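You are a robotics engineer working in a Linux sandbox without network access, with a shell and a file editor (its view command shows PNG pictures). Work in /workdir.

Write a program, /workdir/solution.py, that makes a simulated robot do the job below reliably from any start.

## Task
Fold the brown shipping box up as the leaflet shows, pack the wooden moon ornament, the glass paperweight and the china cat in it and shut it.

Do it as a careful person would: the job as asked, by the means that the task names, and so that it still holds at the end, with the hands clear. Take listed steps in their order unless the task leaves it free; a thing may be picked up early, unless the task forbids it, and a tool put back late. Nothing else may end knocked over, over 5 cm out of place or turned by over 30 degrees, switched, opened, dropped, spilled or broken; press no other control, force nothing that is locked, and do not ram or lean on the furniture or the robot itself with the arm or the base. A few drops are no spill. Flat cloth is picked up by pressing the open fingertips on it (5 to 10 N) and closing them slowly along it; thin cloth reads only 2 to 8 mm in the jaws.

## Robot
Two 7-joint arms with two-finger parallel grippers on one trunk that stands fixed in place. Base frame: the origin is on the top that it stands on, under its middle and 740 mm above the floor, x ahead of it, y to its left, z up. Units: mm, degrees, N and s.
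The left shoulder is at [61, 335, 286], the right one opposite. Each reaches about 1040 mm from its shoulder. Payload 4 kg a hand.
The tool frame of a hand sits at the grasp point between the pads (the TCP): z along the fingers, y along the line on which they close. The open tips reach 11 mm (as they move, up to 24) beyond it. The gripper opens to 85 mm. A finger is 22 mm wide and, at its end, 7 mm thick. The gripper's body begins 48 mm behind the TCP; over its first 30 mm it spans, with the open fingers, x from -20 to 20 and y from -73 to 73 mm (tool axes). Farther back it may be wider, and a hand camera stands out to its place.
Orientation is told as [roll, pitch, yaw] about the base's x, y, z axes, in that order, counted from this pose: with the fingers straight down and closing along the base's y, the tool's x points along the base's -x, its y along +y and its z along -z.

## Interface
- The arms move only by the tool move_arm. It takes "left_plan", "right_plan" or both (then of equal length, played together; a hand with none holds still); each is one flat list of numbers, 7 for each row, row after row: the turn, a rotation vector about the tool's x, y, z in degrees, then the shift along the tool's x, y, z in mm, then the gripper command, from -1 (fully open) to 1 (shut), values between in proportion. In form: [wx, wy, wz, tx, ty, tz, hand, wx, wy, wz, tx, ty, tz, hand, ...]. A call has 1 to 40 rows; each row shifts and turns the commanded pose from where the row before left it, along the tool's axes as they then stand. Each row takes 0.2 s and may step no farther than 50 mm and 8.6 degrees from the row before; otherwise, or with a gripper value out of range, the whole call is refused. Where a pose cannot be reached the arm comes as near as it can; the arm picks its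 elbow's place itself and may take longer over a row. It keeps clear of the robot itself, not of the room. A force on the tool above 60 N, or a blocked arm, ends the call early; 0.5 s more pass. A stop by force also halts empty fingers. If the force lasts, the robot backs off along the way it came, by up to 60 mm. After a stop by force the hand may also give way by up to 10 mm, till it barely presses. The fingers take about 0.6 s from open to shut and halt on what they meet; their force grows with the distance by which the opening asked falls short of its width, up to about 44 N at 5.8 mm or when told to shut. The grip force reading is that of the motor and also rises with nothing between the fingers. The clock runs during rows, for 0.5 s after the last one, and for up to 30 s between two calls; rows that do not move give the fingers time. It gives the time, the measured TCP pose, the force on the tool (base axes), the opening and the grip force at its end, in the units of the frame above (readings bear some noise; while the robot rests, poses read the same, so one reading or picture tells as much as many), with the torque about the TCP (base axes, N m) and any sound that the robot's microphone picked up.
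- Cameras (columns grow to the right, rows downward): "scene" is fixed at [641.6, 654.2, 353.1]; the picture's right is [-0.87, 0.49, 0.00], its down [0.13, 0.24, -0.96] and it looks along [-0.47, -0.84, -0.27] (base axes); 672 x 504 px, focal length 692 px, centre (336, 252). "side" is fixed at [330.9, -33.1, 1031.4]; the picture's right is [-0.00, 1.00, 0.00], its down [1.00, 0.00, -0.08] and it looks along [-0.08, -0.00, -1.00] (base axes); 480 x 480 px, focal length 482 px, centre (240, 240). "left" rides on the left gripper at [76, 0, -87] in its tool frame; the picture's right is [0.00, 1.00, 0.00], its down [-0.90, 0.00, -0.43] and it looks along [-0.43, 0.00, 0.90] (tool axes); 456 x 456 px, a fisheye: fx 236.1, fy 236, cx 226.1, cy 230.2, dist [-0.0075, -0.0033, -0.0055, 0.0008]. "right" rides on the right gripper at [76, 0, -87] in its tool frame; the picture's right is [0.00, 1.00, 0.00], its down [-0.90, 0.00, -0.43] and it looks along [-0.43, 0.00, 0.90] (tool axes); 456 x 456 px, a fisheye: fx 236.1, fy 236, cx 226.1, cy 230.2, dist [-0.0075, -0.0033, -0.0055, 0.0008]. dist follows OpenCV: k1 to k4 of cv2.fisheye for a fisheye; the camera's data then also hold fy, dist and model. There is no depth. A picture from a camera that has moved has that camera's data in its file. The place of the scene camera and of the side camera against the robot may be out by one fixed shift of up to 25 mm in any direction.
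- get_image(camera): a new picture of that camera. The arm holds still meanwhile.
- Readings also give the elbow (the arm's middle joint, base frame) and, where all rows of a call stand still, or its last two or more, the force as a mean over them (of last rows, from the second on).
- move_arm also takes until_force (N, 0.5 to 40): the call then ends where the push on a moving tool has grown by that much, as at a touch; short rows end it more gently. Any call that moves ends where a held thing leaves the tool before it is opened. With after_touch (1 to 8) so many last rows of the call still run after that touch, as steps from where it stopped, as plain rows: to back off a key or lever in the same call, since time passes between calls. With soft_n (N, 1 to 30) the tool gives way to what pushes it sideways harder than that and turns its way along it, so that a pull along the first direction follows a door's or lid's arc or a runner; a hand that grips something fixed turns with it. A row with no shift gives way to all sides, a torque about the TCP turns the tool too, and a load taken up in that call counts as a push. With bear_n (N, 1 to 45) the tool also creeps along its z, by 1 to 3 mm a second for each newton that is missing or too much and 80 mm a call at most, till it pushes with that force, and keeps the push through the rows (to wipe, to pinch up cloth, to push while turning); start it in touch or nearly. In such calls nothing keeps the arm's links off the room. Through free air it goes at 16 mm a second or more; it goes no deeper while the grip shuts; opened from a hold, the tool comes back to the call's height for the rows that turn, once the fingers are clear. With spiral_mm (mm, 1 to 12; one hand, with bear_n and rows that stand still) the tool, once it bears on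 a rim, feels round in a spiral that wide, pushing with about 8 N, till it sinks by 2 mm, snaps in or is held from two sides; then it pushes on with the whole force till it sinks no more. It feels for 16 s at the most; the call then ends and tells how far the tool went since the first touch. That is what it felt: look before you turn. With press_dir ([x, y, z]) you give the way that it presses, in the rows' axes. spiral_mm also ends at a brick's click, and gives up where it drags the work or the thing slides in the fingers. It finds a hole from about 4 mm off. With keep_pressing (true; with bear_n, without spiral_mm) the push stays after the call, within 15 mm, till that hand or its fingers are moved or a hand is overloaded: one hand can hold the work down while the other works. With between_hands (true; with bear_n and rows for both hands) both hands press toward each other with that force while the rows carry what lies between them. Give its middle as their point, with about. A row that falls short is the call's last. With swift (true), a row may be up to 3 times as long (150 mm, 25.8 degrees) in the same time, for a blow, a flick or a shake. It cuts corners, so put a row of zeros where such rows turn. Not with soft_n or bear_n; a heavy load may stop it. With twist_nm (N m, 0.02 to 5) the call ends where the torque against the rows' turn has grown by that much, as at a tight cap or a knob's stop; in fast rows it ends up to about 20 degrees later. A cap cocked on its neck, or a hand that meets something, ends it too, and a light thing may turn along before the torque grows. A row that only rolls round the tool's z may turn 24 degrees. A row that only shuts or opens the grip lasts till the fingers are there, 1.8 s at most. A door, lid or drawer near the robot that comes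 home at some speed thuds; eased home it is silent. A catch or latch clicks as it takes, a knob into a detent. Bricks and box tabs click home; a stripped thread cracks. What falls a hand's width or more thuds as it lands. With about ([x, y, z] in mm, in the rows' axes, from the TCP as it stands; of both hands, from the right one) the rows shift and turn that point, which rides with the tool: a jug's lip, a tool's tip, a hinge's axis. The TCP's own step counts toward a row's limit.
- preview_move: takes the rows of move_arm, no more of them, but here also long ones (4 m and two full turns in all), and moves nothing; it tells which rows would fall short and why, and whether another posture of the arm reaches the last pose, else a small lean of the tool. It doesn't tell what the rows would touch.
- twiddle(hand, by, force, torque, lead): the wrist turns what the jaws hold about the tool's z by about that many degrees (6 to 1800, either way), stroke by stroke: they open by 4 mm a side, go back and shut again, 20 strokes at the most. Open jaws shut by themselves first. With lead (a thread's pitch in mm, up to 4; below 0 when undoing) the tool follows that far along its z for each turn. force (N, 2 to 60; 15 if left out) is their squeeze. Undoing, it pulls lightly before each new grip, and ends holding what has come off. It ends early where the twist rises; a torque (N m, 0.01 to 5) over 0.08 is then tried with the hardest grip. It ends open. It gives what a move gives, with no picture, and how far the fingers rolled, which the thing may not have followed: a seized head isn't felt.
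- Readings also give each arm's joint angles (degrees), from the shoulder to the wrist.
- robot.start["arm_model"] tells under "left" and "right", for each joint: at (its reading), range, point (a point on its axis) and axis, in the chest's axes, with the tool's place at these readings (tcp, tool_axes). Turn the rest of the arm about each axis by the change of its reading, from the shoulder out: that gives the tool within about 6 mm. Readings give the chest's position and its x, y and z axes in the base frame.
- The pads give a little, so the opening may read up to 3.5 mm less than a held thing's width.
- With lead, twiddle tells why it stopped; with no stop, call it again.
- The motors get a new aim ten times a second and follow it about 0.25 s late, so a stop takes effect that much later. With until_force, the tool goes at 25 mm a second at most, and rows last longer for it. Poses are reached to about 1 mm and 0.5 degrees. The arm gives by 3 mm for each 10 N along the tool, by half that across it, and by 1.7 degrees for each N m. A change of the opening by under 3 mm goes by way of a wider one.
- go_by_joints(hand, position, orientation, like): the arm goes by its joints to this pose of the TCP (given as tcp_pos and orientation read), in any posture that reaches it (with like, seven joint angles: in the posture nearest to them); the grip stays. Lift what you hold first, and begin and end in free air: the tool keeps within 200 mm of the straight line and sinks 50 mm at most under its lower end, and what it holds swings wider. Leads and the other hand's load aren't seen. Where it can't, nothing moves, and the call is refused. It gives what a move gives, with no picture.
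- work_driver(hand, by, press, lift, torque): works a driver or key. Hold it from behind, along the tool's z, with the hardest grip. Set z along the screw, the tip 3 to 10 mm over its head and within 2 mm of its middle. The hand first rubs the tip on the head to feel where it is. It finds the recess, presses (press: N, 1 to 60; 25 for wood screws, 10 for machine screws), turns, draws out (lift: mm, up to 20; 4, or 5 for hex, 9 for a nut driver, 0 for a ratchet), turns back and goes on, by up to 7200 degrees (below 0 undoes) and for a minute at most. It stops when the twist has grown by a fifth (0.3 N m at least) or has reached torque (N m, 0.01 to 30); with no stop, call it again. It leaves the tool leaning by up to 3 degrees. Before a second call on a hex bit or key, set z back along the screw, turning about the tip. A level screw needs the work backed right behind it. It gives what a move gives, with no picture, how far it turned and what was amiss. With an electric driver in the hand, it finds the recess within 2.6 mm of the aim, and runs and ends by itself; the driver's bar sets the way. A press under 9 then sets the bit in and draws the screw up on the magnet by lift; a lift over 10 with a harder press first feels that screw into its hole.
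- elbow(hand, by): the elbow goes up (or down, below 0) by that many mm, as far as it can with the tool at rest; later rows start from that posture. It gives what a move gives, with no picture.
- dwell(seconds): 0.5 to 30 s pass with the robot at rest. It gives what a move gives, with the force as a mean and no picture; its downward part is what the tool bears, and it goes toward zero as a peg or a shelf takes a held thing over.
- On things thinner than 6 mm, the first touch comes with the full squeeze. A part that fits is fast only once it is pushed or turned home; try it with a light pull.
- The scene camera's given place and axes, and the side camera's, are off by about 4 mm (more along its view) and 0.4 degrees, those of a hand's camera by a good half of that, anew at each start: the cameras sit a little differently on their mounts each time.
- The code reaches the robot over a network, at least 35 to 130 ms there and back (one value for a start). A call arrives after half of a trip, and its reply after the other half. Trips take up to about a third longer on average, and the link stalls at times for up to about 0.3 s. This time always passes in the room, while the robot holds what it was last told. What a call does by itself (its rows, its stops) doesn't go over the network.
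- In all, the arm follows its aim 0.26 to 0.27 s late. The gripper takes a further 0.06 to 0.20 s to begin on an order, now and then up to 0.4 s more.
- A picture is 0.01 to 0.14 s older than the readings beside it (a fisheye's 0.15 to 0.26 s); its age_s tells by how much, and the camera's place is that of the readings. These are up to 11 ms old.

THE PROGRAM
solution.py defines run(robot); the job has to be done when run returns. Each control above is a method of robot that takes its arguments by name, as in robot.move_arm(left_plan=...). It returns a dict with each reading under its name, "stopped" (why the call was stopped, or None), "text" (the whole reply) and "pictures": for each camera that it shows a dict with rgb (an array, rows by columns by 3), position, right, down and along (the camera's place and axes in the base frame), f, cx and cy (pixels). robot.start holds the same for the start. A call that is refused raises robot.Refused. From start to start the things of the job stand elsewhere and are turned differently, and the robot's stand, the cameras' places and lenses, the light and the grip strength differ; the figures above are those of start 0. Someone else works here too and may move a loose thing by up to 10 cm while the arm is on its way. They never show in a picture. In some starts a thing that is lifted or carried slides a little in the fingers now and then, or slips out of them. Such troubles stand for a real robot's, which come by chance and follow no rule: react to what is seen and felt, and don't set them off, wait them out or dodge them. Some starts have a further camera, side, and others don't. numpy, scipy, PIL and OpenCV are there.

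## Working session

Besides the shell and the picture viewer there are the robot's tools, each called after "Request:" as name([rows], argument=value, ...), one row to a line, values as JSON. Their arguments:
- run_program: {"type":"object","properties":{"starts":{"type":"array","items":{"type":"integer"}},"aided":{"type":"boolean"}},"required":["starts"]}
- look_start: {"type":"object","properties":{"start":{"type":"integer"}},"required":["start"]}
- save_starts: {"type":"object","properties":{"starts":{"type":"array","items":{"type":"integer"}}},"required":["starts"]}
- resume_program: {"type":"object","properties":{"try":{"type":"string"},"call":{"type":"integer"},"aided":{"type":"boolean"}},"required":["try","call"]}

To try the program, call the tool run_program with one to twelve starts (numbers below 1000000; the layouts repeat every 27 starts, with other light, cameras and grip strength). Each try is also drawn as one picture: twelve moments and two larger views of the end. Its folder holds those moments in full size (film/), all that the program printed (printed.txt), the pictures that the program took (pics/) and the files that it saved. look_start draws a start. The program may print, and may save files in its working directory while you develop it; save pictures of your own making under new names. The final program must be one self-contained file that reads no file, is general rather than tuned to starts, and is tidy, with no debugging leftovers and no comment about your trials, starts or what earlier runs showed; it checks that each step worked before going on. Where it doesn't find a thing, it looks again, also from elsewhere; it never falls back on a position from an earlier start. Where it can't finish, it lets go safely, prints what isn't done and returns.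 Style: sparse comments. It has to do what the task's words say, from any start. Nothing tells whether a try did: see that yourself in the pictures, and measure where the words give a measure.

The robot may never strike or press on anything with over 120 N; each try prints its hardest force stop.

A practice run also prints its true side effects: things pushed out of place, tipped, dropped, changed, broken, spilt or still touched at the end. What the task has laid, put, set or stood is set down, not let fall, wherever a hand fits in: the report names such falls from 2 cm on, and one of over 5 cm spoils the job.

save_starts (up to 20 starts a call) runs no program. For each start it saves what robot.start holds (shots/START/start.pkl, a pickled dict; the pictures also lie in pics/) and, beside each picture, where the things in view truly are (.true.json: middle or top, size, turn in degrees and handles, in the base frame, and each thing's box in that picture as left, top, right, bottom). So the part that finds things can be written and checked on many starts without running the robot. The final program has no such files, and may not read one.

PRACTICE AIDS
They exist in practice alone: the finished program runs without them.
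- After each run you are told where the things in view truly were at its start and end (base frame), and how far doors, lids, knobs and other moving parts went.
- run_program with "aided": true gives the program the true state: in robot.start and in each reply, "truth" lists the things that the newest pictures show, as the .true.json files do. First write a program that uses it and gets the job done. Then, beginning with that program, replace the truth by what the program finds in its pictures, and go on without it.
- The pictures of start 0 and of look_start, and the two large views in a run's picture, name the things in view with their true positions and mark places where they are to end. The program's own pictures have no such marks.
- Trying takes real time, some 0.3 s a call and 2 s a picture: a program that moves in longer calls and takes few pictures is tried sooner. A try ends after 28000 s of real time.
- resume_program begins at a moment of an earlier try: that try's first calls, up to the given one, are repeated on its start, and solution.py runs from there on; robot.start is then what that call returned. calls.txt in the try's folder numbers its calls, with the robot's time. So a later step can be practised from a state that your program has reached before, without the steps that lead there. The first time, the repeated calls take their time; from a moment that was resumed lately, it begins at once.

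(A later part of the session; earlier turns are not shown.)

```bash
cd /workdir; cat src/g_steps.py
```

```text
# The steps

HOVER = 110


def holding(spots, card):
    ways = styles(spot=spots, yaw=any_yaw(90), lean=leans(20))
    return Role(ways, lambda way: [reach_to((*way.spot, z), way.yaw, way.lean) for z in (HOVER, 3)], card, bears=True)


class Step:
    """A step of the job. The working hand makes the fold while the other holds the box down.

    Subclasses give the name, the crease angles that result, the ways of each hand and the motion.
    """
    result, help, press, hold_height, gap, hover = {}, None, 42, 3, 0, HOVER
    former, finished = None, False
    footing = np.array([(x, y, 0) for x in (-60, 60) for y in (-50, 50)], float)

    def prepare(self, before):
        """Works out the card's shapes during the step, from its shape before."""
        self.before, self.after = before, before.folded(self.result)
        inside = vec(*product(range(-80, 81, 40), (-60, 0, 60), [10]))
        clouds = np.array([shape.cloud() for shape in (before, *self.shapes())])
        rising = clouds[:, clouds[..., 2].max(0) > 8].reshape(-1, 3)
        self.swept = np.unique(np.vstack([inside, np.maximum(rising, (-999, -999, 10))]), axis=0)

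    def shapes(self):
        return [self.before, self.after]

    def card_except(self, *names):
        return self.before.folded(dict.fromkeys(names, 0)).raised()

    @cached_property
    def hands_apart(self):
        if not self.help:
            return AMPLE
        (work, a), (helper, b) = (hand_at(role.p, role.axes, role.gap) for role in (self.work, self.help))
        return np.array([apart(way[:, None, None], a, helper, b).min((0, 2)) for way in work])

    def courses(self, plan):
        """The key poses of the two hands, in the box's frame."""
        path, held = self.path(plan.work), self.help and self.hold_pose(plan.help)
        return [raised_to(path[0], self.hover), *path], [raised_to(held, HOVER), shifted(held, -15 * UP)] if held else []

    def hold_pose(self, way):
        return reach_to((*way.spot, self.hold_height), way.yaw, way.lean)

    def consider(self, job):
        """Takes in whatever else than the box the step depends on."""

    def attempt(self, job):
        """One go at the step. Returns whether the pictures then show it done."""
        plan = arrange(self, job.box, job.room, job.arms)
        job.note('plan', step=self.name, plan=plan)
        if min(plan.margin, setting(self, job.box, job.room)) < LEAST:
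            raise Trouble('there is no room for it')
        self.work.costs[self.work.ways.index(plan.work)] += 4
        if not job.begin(plan, *([job.box.pose(pose) for pose in course] for course in self.courses(plan)), self.gap):
            raise Trouble('the arms would not reach')
        self.finished = False
        try:
            self.perform(job, plan)
            job.box, self.finished = job.box.folded(self.result), True
        except Trouble as trouble:
            print(f'While {self.name}: {trouble}.')
        job.lift_hands(plan.side)
        job.locate(job.look())
        return self.done(job)

    def set_back(self, job):
        """After a failure, whether the step that this one builds on has come undone."""
        return self.former and not self.former.done(job)

    def perform(self, job, plan):
        worker, helper = job.arms[plan.side], job.arms[-plan.side]
        if self.help:
            job.hold(helper, self.hold_pose(plan.help), self.press)
        self.motion(job, worker, plan.work)

    def role(self, ways, card):
        def whole(path):
            return [raised_to(path[0], self.hover), *path, raised_to(path[-1], HOVER)]

        return Role(ways, lambda way: whole(self.path(way)), card, self.gap)


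class Crease(Step):
    """Catches a flat panel by its edge, lifts it and bends it far enough to stay at its angle."""

    def __init__(self, name, panel, middle, width, offsets, bend, rest, spots):
        self.name, self.panel, self.width, self.bend, self.offsets, self.spots = name, panel, width, bend, offsets, spots
        self.result = self.at(rest)
        self.frame = Frame(*middle, bearing(vec(*PANELS[panel][2])))
        self.footing = self.frame.point([(-100, 0, 0), *((width + 28, along, 0) for along in offsets)])

    def at(self, angle):
        """The crease angles with the panel at this one. Ears that hang on it get splayed by the table."""
        return {self.panel: angle} | {name: -30 * (angle > 50) for name, panel in PANELS.items() if panel[0] == self.panel}

    def shapes(self):
        return [self.before.folded(self.at(angle)) for angle in (45, 90, self.bend)]

    @cached_property
    def work(self):
        ways = styles(along=self.offsets, yaw={0: 0, 180: .5}, tilt=tilts(12, 22))
        return self.role(ways, self.before.raised())

    @cached_property
    def help(self):
        spots = {tuple(self.frame.point([*spot, 0])[:2]): cost for spot, cost in self.spots.items()}
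        return holding(spots, np.vstack([shape.raised() for shape in self.shapes()]))

    def pose(self, way, out, z, lean=6):
        return self.frame.pose(reach_to((out, way.along, z), way.yaw, (-lean, way.tilt), (-11, 0)))

    def path(self, way):
        end = self.width * cosd(self.bend)
        return [self.pose(way, self.width + 9, 0), self.pose(way, .7 * self.width, .7 * self.width),
                self.pose(way, end, 25, 0), self.pose(way, end, 15, 0)]

    def motion(self, job, arm, way):
        w, k, angle = self.width, self.width / 45.5, job.box.angles[self.panel]
        outward = job.box.axes @ self.frame.axes[:, 0]
        ground = beyond = 0

        def stroke(*points):
            job.move(arm, *[job.box.pose(self.pose(way, out + beyond, z + ground, *lean)) for out, z, *lean in points])

        if angle < 22:
            ground = job.touch(arm, job.box.pose(self.pose(way, w + 9, 0)))
            out = w - 13
            stroke((w + 4, -.5), (w - .5, -1), (w - 6.5, -1.5), (out, -2))
            for _ in range(3):
                lack = 21 - arm.force @ outward
                if lack > 2:
                    out -= min(8, lack)
                    stroke((out, -2))
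            give = arm.lag @ outward
            beyond = out + give - w
            job.note('edge', beyond=beyond, give=give, ground=ground, force=arm.force @ outward)
            if arm.force @ outward < 13 or not -16 < beyond < 8:
                raise Trouble('the finger missed the edge')
            stroke(*[(w * cosd(t) - give * share, w * sind(t) - 2) for t, share in
                     ((3, 1), (6, 1), (10, 1), (14, 1), (18, 1), (22, 1), (26, .95), (31, .85), (36, .75), (42, .6))])
        else:
            stroke((w * cosd(angle) + 14, 60, 3), (w * cosd(angle) + 12, min(29 * k, w * sind(angle) - 10), 3))
        stroke(*[(out * k, 29 * k, lean) for out, lean in ((19, 5), (14, 4), (9, 2), (4, 0), (-2, 0))
                 if out * k < w * cosd(angle) + 10])
        if self.bend > 135:
            out, z = -.85 * w - 10, w * sind(self.bend) + 1
            stroke(*[(u * k, v * k, 0) for u, v in ((-9, 30), (-17, 30), (-27, 28), (-38, 24))],
                   *[(out, max(z, v * k), 0) for v in (20, 13, 0)])
            job.dwell(6)
            stroke(*[(u * k, v * k, 0) for u, v in ((-36, 26), (-23, 34), (-9, 38), (6, 38), (21, 38))])
        else:
            job.dwell(1)
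            stroke(*[(out, 24, 0) for out in (6, 12, 20, 30, 40)])

    def done(self, job):
        job.choose([self.at(angle) for angle in range(0, 125, 5)])
        return job.box.angles[self.panel] > (74 if self.bend > 135 else 28)


class Ear(Step):
    """Sweeps one of the side walls' ears round into the box."""
    press = 15

    def __init__(self, name, panel, across, end):
        self.name, self.panel, self.across, self.end, self.result = name, panel, across, end, {panel: 90}

    def shapes(self):
        return [self.before.folded({self.panel: angle}) for angle in (-35, 30, 90, 150)]

    @cached_property
    def work(self):
        # A hand that leans onto the ear's top edge tips the wall, and the ear then digs into the card below.
        away = {lean: cost for lean, cost in leans(14, 26).items() if toward(15) * (self.across, self.end) @ lean >= 0}
        return self.role(styles(yaw={0: 0, 90: 1, 180: 0, 270: 1}, lean=away), self.card_except(self.panel))

    @cached_property
    def help(self):
        spots = {(x, y): abs(x) / 40 for x, y in ((0, 220), (-55, 190), (55, 190), (0, -150), (-60, -150), (60, -150))}
        return holding(spots | {(0, -self.end * 30): 1}, np.vstack([shape.raised() for shape in self.shapes()]))

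    def pose(self, way, angle, clear):
        along, behind = vec(-self.across * sind(angle), self.end * cosd(angle)), vec(self.across * cosd(angle), self.end * sind(angle))
        half = np.abs(vec(*behind, 0) @ down(way.yaw)[:, :2]) @ (11, 4.6)
        slant = min(0, behind @ way.lean) * -.3
        spot = vec(self.across * 100, self.end * 73.4) + 40 * along + (1.5 + half + slant + clear) * behind
        return reach_to((*spot, 9 + norm(vec(*way.lean)) / 7), way.yaw, way.lean)

    def beside_wall(self, way, x):
        return reach_to((self.across * x, self.end * 58, 35), way.yaw, way.lean, (-self.across * (4.6 if way.yaw % 180 else 11), 0))

    def path(self, way):
        return [*(self.pose(way, angle, 0) for angle in (-50, 20, 90, 150)), self.beside_wall(way, 123)]

    def motion(self, job, arm, way):
        first = min(job.box.angles[self.panel], 40) - 12

        def stroke(angles, clear):
            job.move(arm, *[job.box.pose(self.pose(way, angle, clear)) for angle in angles])

        start = job.box.pose(self.pose(way, first, 10))
        job.move(arm, raised_to(start, 65), raised_to(start, 30), start, step=20, rest=0)
        stroke(np.linspace(first + 5, max(30, first + 10), 5), -1)
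        job.note('ear', force=job.box.axes.T @ arm.force)
        if norm(arm.force) > 7:
            stroke([15, 0], 6)
            raise Trouble('the ear caught on the card')
        stroke(np.linspace(45, 150, 9), -1)
        job.dwell(3)
        stroke(np.linspace(150, 80, 5), 2)
        # The wall has given way outward, and only an upright one will stop the front.
        outside, upright = (job.box.pose(self.beside_wall(way, x)) for x in (123, 94.5))
        job.move(arm, raised_to(arm.aim, 65), raised_to(outside, 65), outside, upright, step=20)
        job.note('upright', force=job.box.axes.T @ arm.force)
        job.dwell(1.5)
        job.move(arm, outside, step=10)

    def done(self, job):
        return job.measure(self.panel, range(-50, 111, 10)) > 66


def on_front(angles, reach=44):
    """Where a point of the inner wall is, this far from the rim, as the front's three creases bend: y and z."""
    slopes, lengths = np.cumsum(angles), vec(45, 6.7, reach)
    return vec(-76.5 - lengths @ cosd(slopes), lengths @ sind(slopes))


FRONTS = [dict(front=front, rim=rim, inner=inner) for front in (0, 12, 25, 38, 52)
          for rim, inner in ((1, 1), (20, 1), (42, 2), (45, 13), (55, 25), (58, 45), (75, 2), (75, 35), (95, 10))]


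class FrontUp(Step):
    """One open finger lifts the front's free edge by friction, so that the other gets under it and raises it."""
    name, result, gap = 'raising the front', {'front': 44, 'rim': 2, 'inner': 1}, WIDE
    footing = np.array([(-90, -205, 0), (90, -205, 0), (0, 60, 0)], float)

    def shapes(self):
        return [self.before.folded({'front': angle}) for angle in (20, 50, 95)]

    @cached_property
    def work(self):
        return self.role(styles(hand={1: 0, -1: 0}, yaw={-90: 0, 90: .5}, lean={0: 0, 10: 4}), ())

    @cached_property
    def help(self):
        spots = {(0, 50): 0, (-40, 50): 1, (40, 50): 1, (0, 25): 0, (-45, 20): 1, (45, 20): 1}
        return holding(spots, np.vstack([shape.raised() for shape in self.shapes()]))

    @staticmethod
    def pose(way, finger, y, z, roll=0, skew=0):
        k = way.hand
        pose = reach_to((0, 0, z), way.yaw, (-k * roll, way.lean), (finger * k * 45.5, 11), OPEN_TIP)
        return Frame(k * (43 + finger * 45.5), y, k * skew).pose(pose)

    def path(self, way):
        return [self.pose(way, 1, -183, 0), self.pose(way, -1, -140, 50), self.pose(way, -1, -76, 68)]

    def motion(self, job, arm, way):
        def stroke(*poses, spin=8):
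            job.move(arm, *[job.box.pose(self.pose(way, *pose)) for pose in poses], spin=spin)

        def edge(angles, push, drop=0):
            return on_front(angles) + (push + 1.2, ground - drop)

        ground, y = job.touch(arm, job.box.pose(self.pose(way, 1, -183, 0, -1, 4))), -174
        stroke(*[(1, u, ground - .3, -1, 4) for u in (-180, -177, y)])
        while arm.force @ job.box.axes[:, 1] > -4 and y < -161:
            y += 2
            stroke((1, y, ground - .3, -1, 4))
        force = -arm.force @ job.box.axes[:, 1]
        push, drop = y + 171 + (9 - force) / 1.35, 91 * sind(8)
        job.note('front edge', y=y, force=force, push=push, ground=ground)
        if abs(ground) > 2.5 or force < 2.5:
            raise Trouble('the finger missed the edge')
        stroke((1, *edge((0, 0, 0), push, 1), -1, 4), *[(1, *edge((t, t, t), push), -1, 4) for t in (2, 4, 6)])
        stroke((1, *edge((6, 6, 6), push), 8, 4), spin=5)
        stroke((1, *edge((6, 6, 6), push), 8, 0), (-1, *edge((6, 6, 6), push, drop), 8, -3), spin=2)
        # The edge sticks to the finger, so the push has to ease as it rises, or the rim buckles in place of the front.
        stroke((-1, *edge((10, 9, 8), push - 1, drop), 4, -3), (-1, *edge((15, 11, 10), push - 2.5, drop), 0, -2),
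               *[(-1, *edge((t, 12, 10), push - eased, drop)) for t, eased in ((22, 4), (30, 5), (40, 6), (50, 6), (60, 6))])
        stroke((-1, -88, 74), (-1, -76, 68))
        job.dwell(3)
        stroke((-1, -100, 68), (-1, -135, 60), (-1, -165, 55), (-1, -180, 60))

    def done(self, job):
        job.choose(FRONTS)
        return job.box.angles['front'] + job.box.angles['rim'] / 2 > 20


class RollOver(Step):
    """Stands the front up and bends its rim and inner wall over the ears, so that their creases take a set."""
    name, result, press, hover = 'rolling the front over', {'front': 52, 'rim': 55, 'inner': 25}, 28, 120
    footing = np.array([(0, -195, 0), (0, 60, 0)], float)

    def shapes(self):
        return [self.before, self.before.folded({'front': 92, 'rim': 30, 'inner': 5}), self.before.folded({'front': 90, 'rim': 90})]

    @cached_property
    def work(self):
        return self.role(styles(x={0: 0, 15: 1.5, -15: 1.5}, yaw={-90: 0, 90: .5}, tilt=tilts(12, 24)), ())

    @cached_property
    def help(self):
        # Held behind the back's crease, the floor may tip up.
        spots = {(0, 58): 0, (-40, 55): 1, (40, 55): 1, (0, 100): 18}
        return holding(spots, np.vstack([shape.raised() for shape in self.shapes()]))

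    @staticmethod
    def pose(way, y, z, lean=0):
        return reach_to((way.x, y, z), way.yaw, (way.tilt, lean))

    def path(self, way):
        return [self.pose(way, -186, 8), self.pose(way, -80, 84), self.pose(way, -30, 68),
< truncated lines 318-491 >
..., yaws, **options):
        return Role(styles(yaw=yaws, lean=self.LEANS), lambda way: [self.grasp(frame, way.yaw, way.lean, z) for z in (65, 3)],
                    gap=self.gap, **options)

    def consider(self, job):
        """Finds each arm's best grasp for each lean, with the ornament where it now stands."""
        place, turns = self.ornament.place, self.ornament.turns
        if place:
            skews = {yaw: abs(wrap(yaw * 360 / turns)) * turns / 360 * (turns > 10) for yaw in range(0, 360, 15)}
            ways = styles(yaw={yaw: min(skew / 4, 9) for yaw, skew in skews.items() if skew < 20 or turns > 90}, lean=dict.fromkeys(self.LEANS, 0))
            role = Role(ways, lambda way: [self.grasp(place, way.yaw, way.lean, z) for z in (85, 0)], gap=self.gap, with_box=False)
            job.update_room(self.ornament)
            self.grasps = {}
            for side, arm in job.arms.items():
                rated = role.rate(side, None, job.room, arm)
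                order = (rated.margins - rated.costs).argsort()
                best = {role.ways[k].lean: (role.ways[k].yaw, rated.margins[k] - role.ways[k].cost) for k in order}
                self.grasps[side] = {lean: yaw for lean, (yaw, _) in best.items()}
                self.work.limits[side] = vec(*[best[way.lean][1] for way in self.work.ways])
            job.update_room()

    def approach(self, job):
        """Brings an open hand over the ornament, as often as it turns out to stand elsewhere."""
        ornament = self.ornament
        for _ in range(4):
            expected = ornament.place or job.search(ornament)
            self.consider(job)
            plan = arrange(self, job.box, job.room, job.arms)
            job.note('carry', plan=plan, yaw=plan.margin > LEAST and self.grasps[plan.side][plan.work.lean])
            if plan.margin < LEAST:
                raise Trouble('no hand can get at it')
            arm, yaw = job.arms[plan.side], self.grasps[plan.side][plan.work.lean]
            arm.opening = 78
            over = self.grasp(expected, yaw, plan.work.lean, 85)
            drop = self.grasp(self.goal(job), plan.work.yaw, plan.work.lean, 65)
            job.travel({job.arms[-plan.side]: job.clear_of(arm, between(over, [drop], 150, 40) + [over]), arm: over})
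            place = job.sight(ornament, job.look(arm))
            if place and norm(place.origin - expected.origin) < 20:
                turned = wrap((place.yaw - expected.yaw) * 360 / ornament.turns) * ornament.turns / 360
                if abs(turned) < 16:
                    return plan, Frame(*place.origin[:2], expected.yaw + turned * (ornament.turns > 10) + yaw)
        raise Trouble('it was not where it was last seen')

    def take(self, job, arm, spot, lean):
        ornament = self.ornament
        job.move(arm, self.grasp(spot, 0, lean, 42), step=25)
        if not job.sight(ornament, job.look(arm)) or norm(ornament.place.origin - spot.origin) > 9:
            raise Trouble('it was moved')
        if job.move(arm, self.grasp(spot, 0, lean, 0), step=5, until_force=5):
            raise Trouble('a finger came down on something')
        job.grip(arm, 0)
        job.note('grasp', gap=arm.gap, force=arm.force)
        if not ornament.width - 7 < arm.gap < 62:
            raise Trouble('the fingers missed it')
        arm.carrying, arm.source = True, self.grasp(spot, 0, lean, 16)
        job.update_room(ornament)
        job.move(arm, arm.source, step=8)

    def attempt(self, job):
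        job.outlook = None
        plan, spot = self.approach(job)
        arm, way = job.arms[plan.side], plan.work

        def setting(z):
            return self.grasp(self.goal(job), way.yaw, way.lean, z + 3)

        try:
            self.take(job, arm, spot, way.lean)
            width = arm.gap
            for _ in range(3):
                job.travel({arm: setting(62)})
                if arm.gap < width - 8:
                    raise Trouble('it slipped out of the fingers')
                if job.locate(job.look()) < 10:
                    break
            job.move(arm, setting(62), setting(22), step=15, rest=1)
            job.move(arm, setting(-8), step=3, until_force=2.5)
            job.note('set', z=arm.pose[0][2] - setting(0)[0][2], gap=arm.gap)
            self.ornament.place, arm.carrying = self.goal(job).inner(0, 0, way.yaw + self.ornament.place.yaw - spot.yaw), False
            job.grip(arm, width + 12)
            job.move(arm, setting(20), setting(100), step=20)
        except Trouble as trouble:
            print(f'While {self.name}: {trouble}.')
            job.put_down(arm)
            job.lift(arm, HOVER)
        with suppress(Trouble):
            job.locate(job.look())
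        done = bool(self.ornament.place and job.sight(self.ornament, job.views)) and self.done(job)
        job.update_room()
        return done


class SetAside(Carry):
    """Takes an ornament out of the way of the folding."""

    def __init__(self, ornament, spot):
        self.name, self.ornament, self.spot = f'setting the {ornament.name} aside', ornament, Frame(*spot, 0)
        self.work = self.setting_down(self.spot, any_yaw(45), with_box=False)

    def goal(self, job):
        return self.spot

    def done(self, job):
        return norm(self.ornament.place.origin - self.spot.origin) < 40


class Pack(Carry):
    def __init__(self, ornament):
        self.name, self.ornament = f'packing the {ornament.name}', ornament

    @cached_property
    def work(self):
        slot = self.ornament.slot
        return self.setting_down(Frame(*slot, 0), any_yaw(180 if abs(slot[0]) > 20 else 90), card=self.before.raised())

    def goal(self, job):
        """The spot nearest to its own that the packed ornaments leave free."""
        others = [job.box.local(other.place.origin)[:2] for other in job.ornaments if other.packed]
        slots = vec(*product(range(-60, 61, 4), range(-22, 39, 6)))
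        room = np.min([np.full(len(slots), 62), *(norm(slots - other) for other in others)], 0)
        return job.box.inner(*slots[(room - norm(slots - self.ornament.slot) / 20).argmax()], 0)

    def done(self, job):
        x, y = job.box.local(self.ornament.place.origin)[:2]
        self.ornament.packed = abs(x) < 70 and -40 < y < 52
        return self.ornament.packed


class Preclose(Step):
    """Bends the lid over the box, up to where its wings would meet the sides, so that its crease takes a set."""
    name, result, press, hold_height, hover = 'creasing the lid', {'back': 49, 'lid': 28}, 20, 48, 170

    def shapes(self):
        return [self.before, self.before.folded({'back': 80}), self.before.folded({'back': 90, 'lid': 50})]

    @cached_property
    def work(self):
        return self.role(styles(x={0: 0, 30: 1, -30: 1}, yaw={90: 0, -90: 4}, tilt=tilts(14, 28)), ())

    @cached_property
    def help(self):
        ways = styles(x={0: 0, 45: .5, -45: .5}, yaw={-90: 0}, tilt=tilts(15, 28), lean={-4: 2, -12: 0, -22: 1})
        return Role(ways, lambda way: [raised_to(self.hold_pose(way), HOVER), self.hold_pose(way)])

    def hold_pose(self, way):
        return reach_to((way.x, -74, 48), way.yaw, (way.tilt, way.lean), (0, 11))

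    @staticmethod
    def on_lid(way, slope):
        return reach_to((way.x, 78 - 120 * cosd(slope) + 1.5 * sind(slope), 46.5 + 120 * sind(slope) + 1.5 * cosd(slope)),
                        way.yaw, (way.tilt, 15), (0, -11))

    def path(self, way):
        return [shifted(lid_edge(way, 30, 0), 14 * Y), lid_edge(way, 70, 12), self.on_lid(way, 80), self.on_lid(way, 40)]

    def motion(self, job, arm, way):
        def stroke(*poses):
            job.move(arm, *[job.box.pose(pose) for pose in poses])

        stroke(self.path(way)[0], *[lid_edge(way, t, t / 6) for t in (40, 50, 60, 70, 80)],
               *[self.on_lid(way, slope) for slope in (95, 85, 75, 65, 55, 48, 43, 39)])
        job.dwell(6)
        stroke(*[self.on_lid(way, slope) for slope in (45, 55, 65, 75, 85, 95, 105)], lid_edge(way, 60, 10),
               shifted(lid_edge(way, 60, 10), vec(0, 20, 60)))

    def done(self, job):
        job.choose([{}, *({'back': back, 'lid': lid} for back in (35, 48) for lid in range(0, 51, 7))])
        return job.box.angles['back'] + job.box.angles['lid'] > 58


AJAR = [{'back': back, 'lid': lid, 'wing+': 52, 'wing-': 52} for back, lid in ((46, 26), (48, 45), (62, 45))]


class TuckWings(Step):
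    """Both hands squeeze the wings in and carry the lid down till the wings are inside the walls."""
    name, result, hover = 'tucking the wings in', {'back': 76, 'lid': 76, 'wing+': 88, 'wing-': 88}, 190

    def shapes(self):
        return [self.before, self.before.folded({'back': 75, 'lid': 45}), self.after]

    def hand(self, across):
        return self.role(styles(across={across: 0}, yaw={0: 0, 180: 0}, tilt=tilts(16, 30)), ())

    work = cached_property(lambda self: self.hand(1))
    help = cached_property(lambda self: self.hand(-1))

    @staticmethod
    def pose(way, back, lid, half, depth, tilt, lean):
        slope, k = back + lid, way.across
        y, z = vec(76.5, 1.5) + toward(back, 45) + toward(slope, 92) + toward(slope + 90, depth)
        p, axes = reach_to((0, 0, 0), way.yaw, (lean * k, 0), (-11 * k, 0))
        pitch = turn(X, -np.clip(tilt + way.tilt, -36, 36))
        return vec(k * half, y, z) + pitch @ p, pitch @ axes

    def path(self, way):
        return [self.pose(way, 49, 28, 138, 0, -23, 3), self.pose(way, 49, 28, 95, 17, -23, 14),
                self.pose(way, 80, 45, 95, 17, -5, 14), self.pose(way, 90, 74, 95, 17, 0, 14), self.pose(way, 90, 74, 115, 17, 0, 14)]

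    def courses(self, plan):
        return [[raised_to(self.path(way)[0], self.hover), *self.path(way)] for way in (plan.work, plan.help)]

    def perform(self, job, plan):
        ways = {job.arms[plan.side]: plan.work, job.arms[-plan.side]: plan.help}
        back, lid = job.box.angles['back'], job.box.angles['lid']
        wing, tilt = min(job.box.angles['wing+'], job.box.angles['wing-'], 50) - 5, max(-30, min(0, 54 - back - lid))

        def stroke(*points, step=45):
            job.play({arm: between(arm.aim, [job.box.pose(self.pose(way, *point)) for point in points], step) for arm, way in ways.items()})
            job.note('tuck', at=points[-1], forces=[job.box.axes.T @ arm.force for arm in ways])

        def depth(angle):
            return 15 - 37.4 * (1 - sind(angle))

        stroke((back, lid, 108 + 37.4 * cosd(wing), depth(wing), tilt, 3), step=20)
        stroke(*[(back, lid, 96 + 37.4 * cosd(t) - 3.5 * k, depth(t), tilt, 3)
                 for k, t in zip(np.linspace(0, 1, 9), np.linspace(wing, 90, 9))])
        half = 91
        stroke((back, lid, half, 17, tilt, 14))
        for _ in range(2):
            half = 93.5 - np.mean([way.across * arm.lag @ job.box.axes[:, 0] for arm, way in ways.items()])
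            stroke((back, lid, half, 17, tilt, 14))
        if min(way.across * arm.force @ job.box.axes[:, 0] for arm, way in ways.items()) < 2:
            stroke((back, lid, 135, 10, tilt, 8))
            raise Trouble('the fingers missed the wings')
        stroke(*[(back + (90 - back) * k, lid + (48 - lid) * k, half, 17, tilt * (1 - k), 14) for k in np.linspace(0, 1, 15)[1:]])
        for angle in (54, 60, 66, 74):
            stroke((90, angle - 3, half, 17, 0, 14), (90, angle, half, 17, 0, 14))
            if sum(arm.force[2] for arm in ways) > 14:
                break
        stroke(*[(90, angle, out, 17, 0, 14) for out in (96, 102, 115)])

    def done(self, job):
        return job.choose([self.result, *AJAR]) == 0 and self.finished


class Shut(Step):
    """Presses the lid home with one finger, while the other holds the flap back till it is inside the front."""
    name, result, hover, gap = 'shutting the lid', {'back': 90, 'lid': 91}, 150, 45

    @cached_property
    def work(self):
        return self.role(styles(x={0: 0, 25: 1, -25: 1}, yaw={0: 0, 180: 0}, tilt=tilts(12, 24)), ())

    def pose(self, way, y, z):
        """By the front finger's pad."""
        return reach_to((way.x, y + self.gap / 2, z + abs(way.tilt) / 5), way.yaw, (way.tilt, 0), end=21.5 * UP)

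    def path(self, way):
        return [self.pose(way, -76, 120), self.pose(way, -55, 45)]

    def motion(self, job, arm, way):
        def stroke(*points):
            for point in points:
                job.move(arm, job.box.pose(self.pose(way, *point)), step=8)
                job.note('shut', at=point, force=job.box.axes.T @ arm.force)
                if norm(arm.force) > 14:
                    return False
            return True

        job.move(arm, job.box.pose(self.pose(way, -76, 110)), step=20, rest=0)
        if not stroke((-76, 82), (-56, 78), (-53, 70), (-53, 61)):
            raise Trouble('the flap would not go in')
        stroke((-60, 85), (-45, 85), (-45, 60), (-45, 52), (-45, 47), (-45, 43))
        if arm.pose[0][2] > job.box.pose(self.pose(way, -45, 49))[0][2]:
            raise Trouble('the lid would not go down')
        job.dwell(3)
        job.move(arm, shifted(arm.aim, 25 * UP), step=5)

    def done(self, job):
        return job.choose([self.after.angles, self.before.angles, *AJAR]) == 0 and self.finished


def chain(*steps):
    for former, step in zip(steps, steps[1:]):
        step.former = former
    return [[step] for step in steps]


def all_steps(things):
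    """The job's steps, in groups within which the order is free."""
    floor = {(x, y): (159 + x) / 25 + abs(y) / 40 for x in (-159, -125, -99) for y in (0, 45, -45)}
    lid = {(-140, 0): 0, (-140, -45): 1, (-140, 35): 1, (-110, -50): 2, (-110, 35): 2}
    walls = [Crease(f'folding the {name} side up', 'side' + tag, (99 * s, 0), 45.5, {0: 0, 35: 2, -35: 2}, 156, 87, floor)
             for name, tag, s in (('right', '+', 1), ('left', '-', -1))]
    ears = [Ear(f'folding the {name} {end} ear in', f'{end} ear{tag}', s, e)
            for end, e in (('front', -1), ('back', 1)) for name, tag, s in (('right', '+', 1), ('left', '-', -1))]
    wings = [Crease(f'creasing the {name} wing', 'wing' + tag, (94.6 * s, 207), 37.4, {0: 0, 20: 1.5, -20: 1.5}, 92, 46,
                    {(u, v * s): cost for (u, v), cost in lid.items()}) for name, tag, s in (('right', '+', 1), ('left', '-', -1))]
    flap = Crease('creasing the flap', 'flap', (0, 264.6), 38.4, {0: 0, 40: 1, -40: 1}, 171, 98,
                  {(-125, 0): 0, (-125, 45): 1, (-125, -45): 1})
    groups = [walls, ears, *chain(FrontUp(), RollOver(), LockFront()), wings + [flap], *chain(LiftLid(), BackUp()),
              *([Pack(thing)] for thing in things), *chain(Preclose(), TuckWings(), Shut())]
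    shape = Box(0, 0, 0)
    for group in groups:
        before, shape = shape, shape.folded({name: angle for step in group for name, angle in step.result.items()})
        for step in group:
            step.prepare(shape.folded({name: before.angles[name] for name in step.result}))
    return groups
```

```bash
cd /workdir; cat src/h_job.py; cat src/e_robot.py
```

```text
class Slide(Step):
    """Slides the box through these places: by a standing wall, or else by pressing on the flat blank."""

    def __init__(self, box, places):
        self.box, self.places = box, places
        walls = {(s * (99 + 35 * cosd(box.angles['side' + tag])), y): abs(y) / 30 for s, tag in ((1, '+'), (-1, '-'))
                 for y in (0, 35, -35) if 68 < box.angles['side' + tag] < 112}
        if box.angles['inner'] > 80:
            walls |= {(x, -73): abs(x) / 40 for x in (0, 50, -50)}
        self.pinch, self.gap = bool(walls), 28 if walls else WIDE
        ways = styles(spot=walls or {(0, 0): .5, (0, 50): 0, (0, -50): 1, (0, 190): 3},
                      turn=any_yaw(180 if walls else 90), lean=tilts(15, 30, 42))
        self.work = Role(ways, self.path, gap=self.gap, with_box=False, bears=not walls)

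    def poses(self, way, places):
        yaw = way.turn + 90 * (self.pinch and way.spot[1] != -73)
        z, end = (30 + abs(way.lean) / 7, TIP) if self.pinch else (3 + abs(way.lean) / 5.5, OPEN_TIP)
        pose = reach_to((*way.spot, z), yaw, toward(yaw, way.lean), end=end)
        return [Frame(*place).pose(pose) for place in places]

    def path(self, way):
        poses = self.poses(way, [*self.places[:-1:2], self.places[-1]])
        return [raised_to(poses[0], HOVER), *poses, raised_to(poses[-1], HOVER)]

    def motion(self, job, arm, way):
        start, *path = self.poses(way, [job.box.place, *self.places[1:]])
        if self.pinch:
            job.move(arm, raised_to(start, 62), step=25, rest=1)
            if job.move(arm, start, step=5, until_force=5):
                raise Trouble('a finger came down on the wall')
            job.grip(arm, 0)
            if arm.gap > 1:
                job.move(arm, *path, step=15, spin=5.1)
                job.box = job.box.moved(self.places[-1])
            job.grip(arm, self.gap)
        else:
            job.touch(arm, start)
            job.press(arm, 7)
            job.press(arm, 7, between(arm.aim, [shifted(arm.aim, pose[0] - start[0]) for pose in path], 15))
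            job.box = job.box.moved((*self.places[-1, :2], job.box.yaw))


# The job

class Job(Hands):
    """Keeps track of the room, the box and the ornaments, and sees the steps through."""

    def __init__(self, robot):
        super().__init__(robot)
        self.room, self.ornaments, self.views = Room(), ornaments(), []
        self.box = self.former = self.outlook = None

    def note(self, *a, **k):
        pass

    def travel(self, goals):
        """Takes the hands to these poses by free ways, parking them first if they are in each other's way."""
        legs = [(arm, pose) for arm, pose in goals.items() if norm(pose[0] - arm.aim[0]) + norm(twist(pose[1], arm.aim[1])) > 2]
        for arm in self.arms.values():
            self.raise_elbow(arm)
        if not legs:
            return
        idle = [arm for arm in self.arms.values() if not arm.pressing and not arm.carrying]
        asides = [[(arm, spot)] for arm in idle for spot in parking(arm.side)]
        asides += [[(arm, parking(arm.side)[k]) for arm in arms] for k in (1, 0, 2) for arms in (idle, idle[::-1])]
        orders = [legs, legs[::-1]][:len(legs)] + [aside + sorted(goals.items(), key=lambda leg: leg[0] is aside[0][0]) for aside in asides if aside]
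        for order in orders:
            paths = self.routes(order, len(goals) == 2)
            if paths and self.follow(paths):
                return
        raise Trouble('there is no free way for the hands')

    def routes(self, legs, paired):
        """The paths for these moves, one after another. Hands that are meant to work together may end up close."""
        poses, spheres = {arm: arm.aim for arm in self.arms.values()}, {arm: arm.spheres() for arm in self.arms.values()}
        card, paths = self.box.raised() if self.box else (), []
        for k, (arm, pose) in enumerate(legs, 1):
            gap, other = arm.gap if arm.carrying else max(arm.opening, arm.gap), spheres[self.arms[-arm.side]]
            margin, *there = self.room.margin(arm.side, *pose, gap)
            if margin < LEAST - 6 or arms_apart(*there, *other) < (LEAST - 6 if paired and k == len(legs) else 12):
                return None
            paths.append((arm, route(arm.side, poses[arm], pose, gap, self.room, card, other, arm.carrying)))
            if not paths[-1][1]:
                return None
            poses[arm], spheres[arm] = pose, there
        return paths

    def follow(self, paths):
        """Plays the paths, two of them at once where the arms stay well apart. Returns whether they could be followed."""
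        if len(paths) == 2 and paths[0][0] is not paths[1][0]:
            count = max(len(path) for _, path in paths)
            spheres = [arm_at(arm.side, *stacked(path + path[-1:] * (count - len(path))), max(arm.gap, arm.opening))[:2] for arm, path in paths]
            if arms_apart(*spheres[0], *spheres[1]).min() > 18:
                self.walk(dict(paths))
        return all(self.walk({arm: path}) for arm, path in paths)

    def walk(self, paths):
        """Uses the paths up in stretches, which are short where an elbow is near a wall. Returns whether they were in reach."""
        while paths := {arm: path for arm, path in paths.items() if path}:
            elbows = np.vstack([elbow_of(arm_at(arm.side, *stacked(path[:14]), 0)[0]) for arm, path in paths.items()])
            count = int(np.clip((self.room.from_things(elbows).min() - 65) / 8, 3, 14))
            stretches = {arm: between(arm.aim, path[:count]) for arm, path in paths.items()}
            if not self.reaches(stretches):
                return False
            self.play(stretches, rest=1)
            for arm, path in paths.items():
                del path[:count]
                self.raise_elbow(arm)
        return True

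    def clear_of(self, arm, poses):
        """A parking place for the other hand that leaves this arm free at these poses."""
        rated = PARKED[-arm.side].rate(-arm.side, None, self.room, self.arms[-arm.side])
        gaps = arms_apart(rated.centres, rated.radii, *arm_at(arm.side, *stacked(poses), WIDE)[:2]).min(1)
        return parking(-arm.side)[(np.minimum(rated.margins, gaps - 20) - rated.costs).argmax()]

    def hold(self, arm, pose, force):
        """Presses the box down and sees where that has left it."""
        if abs(self.touch(arm, self.box.pose(pose), above=12) - 1) > 8:
            raise Trouble('the holding hand met something unexpected')
        self.press(arm, force)
        if self.locate(self.look()) > 25:
            raise Trouble('the box has shifted')

    def put_down(self, arm):
        """Takes whatever a hand still carries back to where it stood, and opens."""
        if arm.carrying and arm.gap > 25:
            with suppress(Trouble):
                self.travel({arm: arm.source})
            self.move(arm, shifted(arm.aim, (2 - tip_of(arm.aim)[2]) * UP), step=5, until_force=3)
        arm.carrying = False
        self.grip(arm, min(arm.gap + 14, WIDE))

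    def views_from(self, arm, pose):
        if self.room.margin(arm.side, *pose, arm.gap)[0] > 25:
            try:
                self.travel({arm: pose})
            except Trouble:
                return
            yield self.look(arm)

    def survey(self):
        """Finds the blank and the ornaments, learns the cameras' mounts from the blank and maps the room."""
        for arm in self.arms.values():
            arm.opening = 0
        self.play({arm: between(arm.aim, [raised_to(arm.aim, 330)]) for arm in self.arms.values()})
        views, match = [], 0
        for k, (x, y, yaw) in enumerate(((370, 200, 0), (330, 150, -90), (300, 110, -170), (430, 150, -130), (380, 290, -130))):
            if k < 3 or match < .55:
                self.travel({arm: reach_to((x, y * side, 330), yaw * side) for side, arm in self.arms.items()})
                views += self.look()
            if k >= 2 and match < .55:
                learn_colours(views[2:])
                match, self.box = find_box(views, Box(0, 0, 0))
        if match < .4:
            raise Trouble('the flat box is nowhere in sight')
        learn_colours(views, self.box)
        self.box = fit_box(views, self.box, {}, calibrate=True)[0]
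        self.take_stock(views)
        side = 1 if cosd(self.box.yaw) > 0 else -1
        for x, y, yaw in ((370, 420, -90), (130, 660, 0)):
            views += next(self.views_from(self.arms[side], reach_to((x, y * side, 330), yaw * side)), [])
        self.box = fit_box(views, self.box, {}, calibrate=True, reaches=(5, 4))[0]
        self.take_stock(views)

    def take_stock(self, views):
        for ornament in self.ornaments:
            match, place = find_ornament(views, ornament, self.box, self.off_the_card)
            ornament.place = fit_ornament(views, ornament, place)[1] if match > .25 else None
        self.room.map(views, self.box, [ornament.place.origin for ornament in self.ornaments if ornament.place])

    def off_the_card(self, points):
        return np.abs((self.box.local(points)[..., :2] - (0, 65)) / (130, 230)).max(-1) > 1

    def update_room(self, but=None):
        self.room.set_loose([ornament.place.origin for ornament in self.ornaments
                             if ornament.place and not ornament.packed and ornament is not but])

    def sight(self, ornament, views):
        """Updates an ornament's place from views that should show it; it may have been moved or dropped."""
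        last = ornament.place
        share, ornament.place = fit_ornament(views, ornament, last)
        if share < .55:
            match, place = find_ornament(views, ornament, self.box, lambda points: norm(points - last.origin) < 170)
            share, ornament.place = fit_ornament(views, ornament, place) if match > .2 else (0, None)
        self.note('sight', name=ornament.name, share=share, place=ornament.place)
        if share < .4:
            ornament.place = None
        return ornament.place

    def search(self, ornament):
        side = 1 if cosd(self.box.yaw) > 0 else -1
        arm = self.arms[side]
        for x, y, yaw in ((330, 150, -90), (300, 110, -170), (370, 420, -90), (130, 660, 0), (370, 420, 170)):
            for views in self.views_from(arm, reach_to((x, y * side, 330), yaw * side)):
                match, place = find_ornament(views, ornament, self.box)
                if match > .4:
                    ornament.place = fit_ornament(views, ornament, place)[1]
                    return ornament.place
        raise Trouble(f'the {ornament.name} is nowhere in sight')

    def locate(self, views, far=False):
        """Fits the box to new views. Returns how far it is from where it was thought to be."""
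        before, self.former, self.views = self.box, self.box.place, views
        loose = {name: 5 for name, angle in before.angles.items() if abs(angle) > 3}
        box, share = fit_box(views, before, loose)
        if share < .5 or far:
            other, better = fit_box(views, find_box(views, before, before.yaw + np.arange(-36, 37, 3))[1], loose)
            box, share = (other, better) if better > share + .05 else (box, share)
        self.note('locate', box=box, share=share)
        if share < .25:
            raise Trouble('the box is not where it was')
        self.box = box
        return norm((box.place - before.place) * (1, 1, 2))

    def choose(self, options):
        """Which of these sets of crease angles the last views agree with best. The box takes it on.

        A fit of the wrong shape pulls the place off, so the place before the last fit is tried too.
        """
        boxes = [self.box.folded(angles).moved(place) for angles in options for place in (self.box.place, self.former)]
        scores = [sum(view.agreement(box) for view in self.views)
                  - sum(abs(angle - self.box.angles[name]) for name, angle in box.angles.items()) for box in boxes]
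        self.note('choose', scores=np.array(scores) - max(scores))
        self.box = boxes[np.argmax(scores)]
        self.locate(self.views)
        return np.argmax(scores) // 2

    def measure(self, panel, angles):
        self.choose([{panel: angle} for angle in (self.box.angles[panel], *angles)])
        return self.box.angles[panel]

    def begin(self, plan, work, help, opening):
        """Brings the hands to where their courses start. Returns whether the arms can follow these."""
        worker, helper = self.arms[plan.side], self.arms[-plan.side]
        courses = {helper: help or [parking(-plan.side)[plan.help.spot]], worker: work}
        worker.opening, helper.opening = opening, 0
        self.travel({arm: course[0] for arm, course in courses.items()})
        if self.locate(self.look()) > 15:
            raise Trouble('the box was moved')
        return self.reaches({arm: between(arm.aim, course) for arm, course in courses.items()})

    def lift_hands(self, first):
        """Lets go and lifts one hand after the other, slanting away from the other arm if that is in the way."""
        for arm in self.arms.values():
            if arm.carrying or not arm.pressing and arm.gap > arm.opening + 4:
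                self.put_down(arm)
        for side, slant in product((first, -first), (0, 45)):
            arm = self.arms[side]
            if arm.pressing or tip_of(arm.aim)[2] < HOVER - 15:
                away = unit((arm.aim[0] - self.arms[-side].aim[0]) * (1, 1, 0))
                with suppress(Trouble):
                    self.lift(arm, HOVER, slant * away)

    def slide_toward(self, place):
        """Slides the box as far toward a place as one hand can take it in one go."""
        way = Slides(self.box, self.room).way_to(place)
        counts = () if way is None else sorted({max(2, round(len(way) * share)) for share in (1, .8, .6, .4, .2, 0)}, reverse=True)
        legs = [Slide(self.box, way[:count]) for count in counts]
        for wanted in (8, LEAST):
            for slide in legs:
                plan = arrange(slide, self.box, self.room, self.arms)
                if plan.margin > wanted and self.begin(plan, slide.path(plan.work), [], slide.gap):
                    self.note('slide', place=place, stop=slide.places[-1], plan=plan)
                    slide.motion(self, self.arms[plan.side], plan.work)
                    self.lift(self.arms[plan.side], HOVER + 50)
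                    self.locate(self.look(), far=True)
                    return True
        return False

    def spare_spot(self, ornament):
        """A free spot within easy reach, as far from the middle of the table as it needs to be."""
        spots = vec(*product(range(int(self.room.rear) + 70, int(self.room.front) - 70, 30), range(-720, 721, 30), [8]))
        self.update_room(ornament)
        free = np.minimum(self.room.distance(spots), cKDTree(self.box.cloud()).query(spots)[0])
        reach = np.max([self.room.margin(side, *stacked([reach_to(spot, yaw) for spot in spots]), WIDE)[0]
                        for side in self.arms for yaw in (-90, 0, 90, 180)], 0)
        self.update_room()
        value = np.minimum(norm(spots - (200, 0, 0)), 520) - norm(spots - ornament.place.origin) / 5
        return spots[(value + 10 * (np.minimum(free, 65) + np.minimum(reach, AMPLE))).argmax(), :2]

    def take_measure(self, groups, limit):
        """Where the box can slide, and the least room that the steps will lack if the best is made of that."""
        if not self.outlook:
            for step in sum(groups, []):
                step.consider(self)
            self.outlook = Outlook(self.room)
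        slides = Slides(self.box, self.room)
        cells = np.bincount(cell_of(slides.places[slides.lengths < np.inf]), minlength=len(PLACES)) > 0
        return slides, self.outlook.lack(groups, cells, limit)

    def clear_the_way(self, groups):
        """Sets the ornaments aside if they stand where the folding needs the room."""
        near = [thing for thing in self.ornaments if thing.place and norm(thing.place.origin - 200 * X) < 440]
        if near and self.take_measure(groups, 2)[1] >= 2:
            for thing in sorted(near, key=lambda thing: -norm(thing.place.origin)):
                for _ in range(3):
                    if self.worked(lambda: SetAside(thing, self.spare_spot(thing)).attempt(self)):
                        break

    def make_room(self, groups):
        """Picks the next step, sliding the box to a better place first if it needs one."""
        def here():
            return min((self.outlook.lack_from(groups, step, self.box.place, limit), -self.outlook.prospect(step, self.box.place), k)
                       for k, step in enumerate(groups[0]))

        slides, least = self.take_measure(groups, 4 * Outlook.HOPELESS)
        limit = least + 40
        options = self.outlook.targets(groups, slides, limit)[:4] if here()[0] > least + 5 else []
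        self.note('options', step=groups[0][0].name, least=least, now=here()[0], best=options[:1])
        for place, lack in options:
            count = 0
            while here()[0] > lack + 2.5 and count < 7 and self.slide_toward(place):
                count += 1
                if norm(offset(self.box.place, place) * slides.free * (1, 1, 2)) < 6:
                    break
            if count:
                break
        return groups[0][here()[2]]

    def worked(self, action):
        """Whether an action worked. After any trouble the robot looks again."""
        try:
            return action()
        except Trouble as trouble:
            print(f'Looking again, as {trouble}.')
            self.recover()
            return False

    def advance(self, groups):
        """One go at one of the next steps, which is taken off the list if it has worked."""
        step = self.make_room(groups)
        done = self.worked(lambda: step.attempt(self))
        if done:
            groups[0].remove(step)
            groups[:] = filter(None, groups)
        elif step.set_back(self):
            groups.insert(0, [step.former])
        return done

    def work_through(self, groups):
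        self.clear_the_way(groups)
        failures = Counter()
        while groups:
            step = groups[0][0]
            failures[step] += not self.worked(lambda: self.advance(groups))
            if failures[step] == 6:
                raise Trouble('repeated tries failed')

    def withdraw(self):
        self.lift_hands(1 if self.arms[-1].pressing else -1)
        self.travel({arm: reach_to((330, 170 * side, 330), -100 * side) for side, arm in self.arms.items()})

    def recover(self):
        try:
            self.withdraw()
            self.locate(self.look(), far=True)
        except Trouble as trouble:
            print(f'While looking again: {trouble}.')


def run(robot):
    job, groups = Job(robot), None
    try:
        job.survey()
        groups = all_steps(job.ornaments)
        job.work_through(groups)
        print('The box is folded, packed and shut.')
    except Trouble as trouble:
        left = ', '.join(step.name for group in groups for step in group) if groups else 'the whole job'
        print(f'Stopped, as {trouble}. Not done: {left}.')
    try:
        job.withdraw()
    except Trouble as trouble:
        print(f'The hands could not be drawn back, as {trouble}.')
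# Moving and feeling

def shortfalls(reply):
    """The rows that a reply says fall short, and by how much (a degree counts as 2 mm)."""
    found = re.findall(r'row (\d+):.*?short by ([\d.]+) mm and ([\d.]+) degrees', reply['text'])
    return [(int(row), max(float(mm), 2 * float(degrees))) for row, mm, degrees in found]


class Arm:
    """One arm's readings, and the pose and opening that it was last told."""

    def __init__(self, name, side, reply):
        self.name, self.side, self.camera = name, side, Camera()
        self.read(reply)
        self.aim, self.opening = self.pose, min(self.gap, WIDE)
        self.pressing = self.carrying = False
        self.source = None

    def read(self, reply):
        def reading(key):
            return np.array(reply[f'{self.name}_{key}'], float)

        axes = Rotation.from_euler('xyz', reading('orientation'), degrees=True).as_matrix() * (-1, 1, -1)
        self.pose, self.elbow, self.gap = (reading('tcp_pos'), axes), reading('elbow'), float(reading('finger_gap'))
        self.joints = reading('joint angles')
        self.force = reading('mean force' if f'{self.name}_mean force' in reply else 'contact_force')

    @property
    def lag(self):
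        return self.pose[0] - self.aim[0]

    def spheres(self):
        return arm_at(self.side, *self.pose, self.gap, self.elbow)[:2]

    def rows(self, path):
        rows = []
        for (p, axes), (q, turned) in zip([self.aim] + path, path):
            rows += [*twist(axes, turned), *(axes.T @ (q - p)), 1 - 2 * self.opening / WIDE]
        return [float(value) for value in rows]


class Hands:
    """The robot's controls, in terms of poses in the base frame."""

    def __init__(self, robot):
        self.robot, self.clicks = robot, 0
        self.arms = {1: Arm('left', 1, robot.start), -1: Arm('right', -1, robot.start)}

    def call(self, control, **arguments):
        try:
            reply = getattr(self.robot, control)(**arguments)
        except self.robot.Refused as refusal:
            raise Trouble(f'a call was refused ({refusal})') from refusal
        if 'left_tcp_pos' in reply:
            for arm in self.arms.values():
                arm.read(reply)
        self.clicks += sum(line.count('click') for line in reply['text'].split('\n') if line.startswith('heard'))
        return reply

    def play(self, paths, rest=2, **options):
        """Plays the arms' paths together. Returns whether a touch that was asked for ended them."""
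        count = max(map(len, paths.values())) + rest
        paths = {arm: path + path[-1:] * (count - len(path)) for arm, path in paths.items()}
        reply = self.call('move_arm', **{arm.name + '_plan': arm.rows(path[:40]) for arm, path in paths.items()}, **options)
        stop, short = reply['stopped'], shortfalls(reply)
        for arm, path in paths.items():
            arm.aim = arm.pose if stop or short else path[:40][-1]
        if stop and 'changed by as much' in stop:
            return True
        if stop and ('held thing left' not in stop or any(arm.carrying for arm in paths)):
            raise Trouble(stop)
        if any(miss > 12 for _, miss in short):
            raise Trouble('a pose was out of reach')
        done = int(re.search(r'row (\d+)', stop)[1]) if stop else min((row for row, _ in short), default=40)
        return done < count and self.play({arm: between(arm.aim, path[done:]) for arm, path in paths.items()}, 0, **options)

    def move(self, arm, *poses, step=45, spin=8, **options):
        return self.play({arm: between(arm.aim, poses, step, spin)}, **options)

    def dwell(self, seconds):
        self.call('dwell', seconds=seconds)

    def grip(self, arm, opening):
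        arm.opening = opening
        self.play({arm: [arm.aim]}, rest=3)

    def touch(self, arm, pose, above=9, below=7, force=3):
        """Lowers the hand onto what is expected at pose. Returns how far above that it touched."""
        self.move(arm, shifted(pose, (above + 14) * UP), shifted(pose, above * UP), step=30, rest=1)
        if not self.move(arm, shifted(pose, -below * UP), step=3, until_force=force):
            raise Trouble('the hand felt nothing where it should have')
        return arm.pose[0][2] - pose[0][2]

    def press(self, arm, force, path=None):
        """Bears down, along a path if one is given, and keeps the push."""
        arm.pressing = True
        self.play({arm: path or [arm.aim] * 2}, bear_n=force, keep_pressing=True,
                  press_dir=[float(value) for value in -arm.aim[1][2]])

    def lift(self, arm, height, aside=0):
        if arm.pressing:
            self.move(arm, shifted(arm.aim, 40 * UP), step=20)
            arm.aim, arm.pressing = arm.pose, False
        if tip_of(arm.aim)[2] < height - 1:
            self.move(arm, shifted(raised_to(arm.aim, height), aside), step=35)

    def reaches(self, paths):
        """Whether the robot's own check lets the arms follow these paths."""
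        count = max(map(len, paths.values()))
        picks = np.linspace(0, count - 1, min(count, 40)).round().astype(int)
        plans = {arm.name + '_plan': arm.rows([path[min(k, len(path) - 1)] for k in picks]) for arm, path in paths.items()}
        return all(miss < 8 for _, miss in shortfalls(self.call('preview_move', **plans)))

    def raise_elbow(self, arm):
        """The elbow swings aside as the arm travels, but the plans count on it being at its highest."""
        p, axes = arm.aim
        if not arm.pressing and tip_of(arm.aim)[2] > 55 and (
                norm(elbow_of(arm_at(arm.side, p, axes, 0)[0]) - arm.elbow) > 22 or abs(arm.joints[2]) > 15):
            with suppress(Trouble):
                self.call('go_by_joints', hand=arm.name, position=p.tolist(), like=upright_posture(arm.side, arm.aim).tolist(),
                          orientation=Rotation.from_matrix(axes * (-1, 1, -1)).as_euler('xyz', degrees=True).tolist())
            if norm(arm.lag) + norm(twist(arm.pose[1], axes)) > 6:
                arm.aim = arm.pose

    def look(self, *arms):
        views = []
        for arm in arms or self.arms.values():
            picture = self.call('get_image', camera=arm.name)['pictures'][arm.name]
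            own, other = (np.column_stack(self.arms[side].spheres()) for side in (arm.side, -arm.side))
            views.append(View(picture, arm.camera, np.vstack([TRUNK, other, own[[0, 5, -3, -2, -1]]])))
        return views
```

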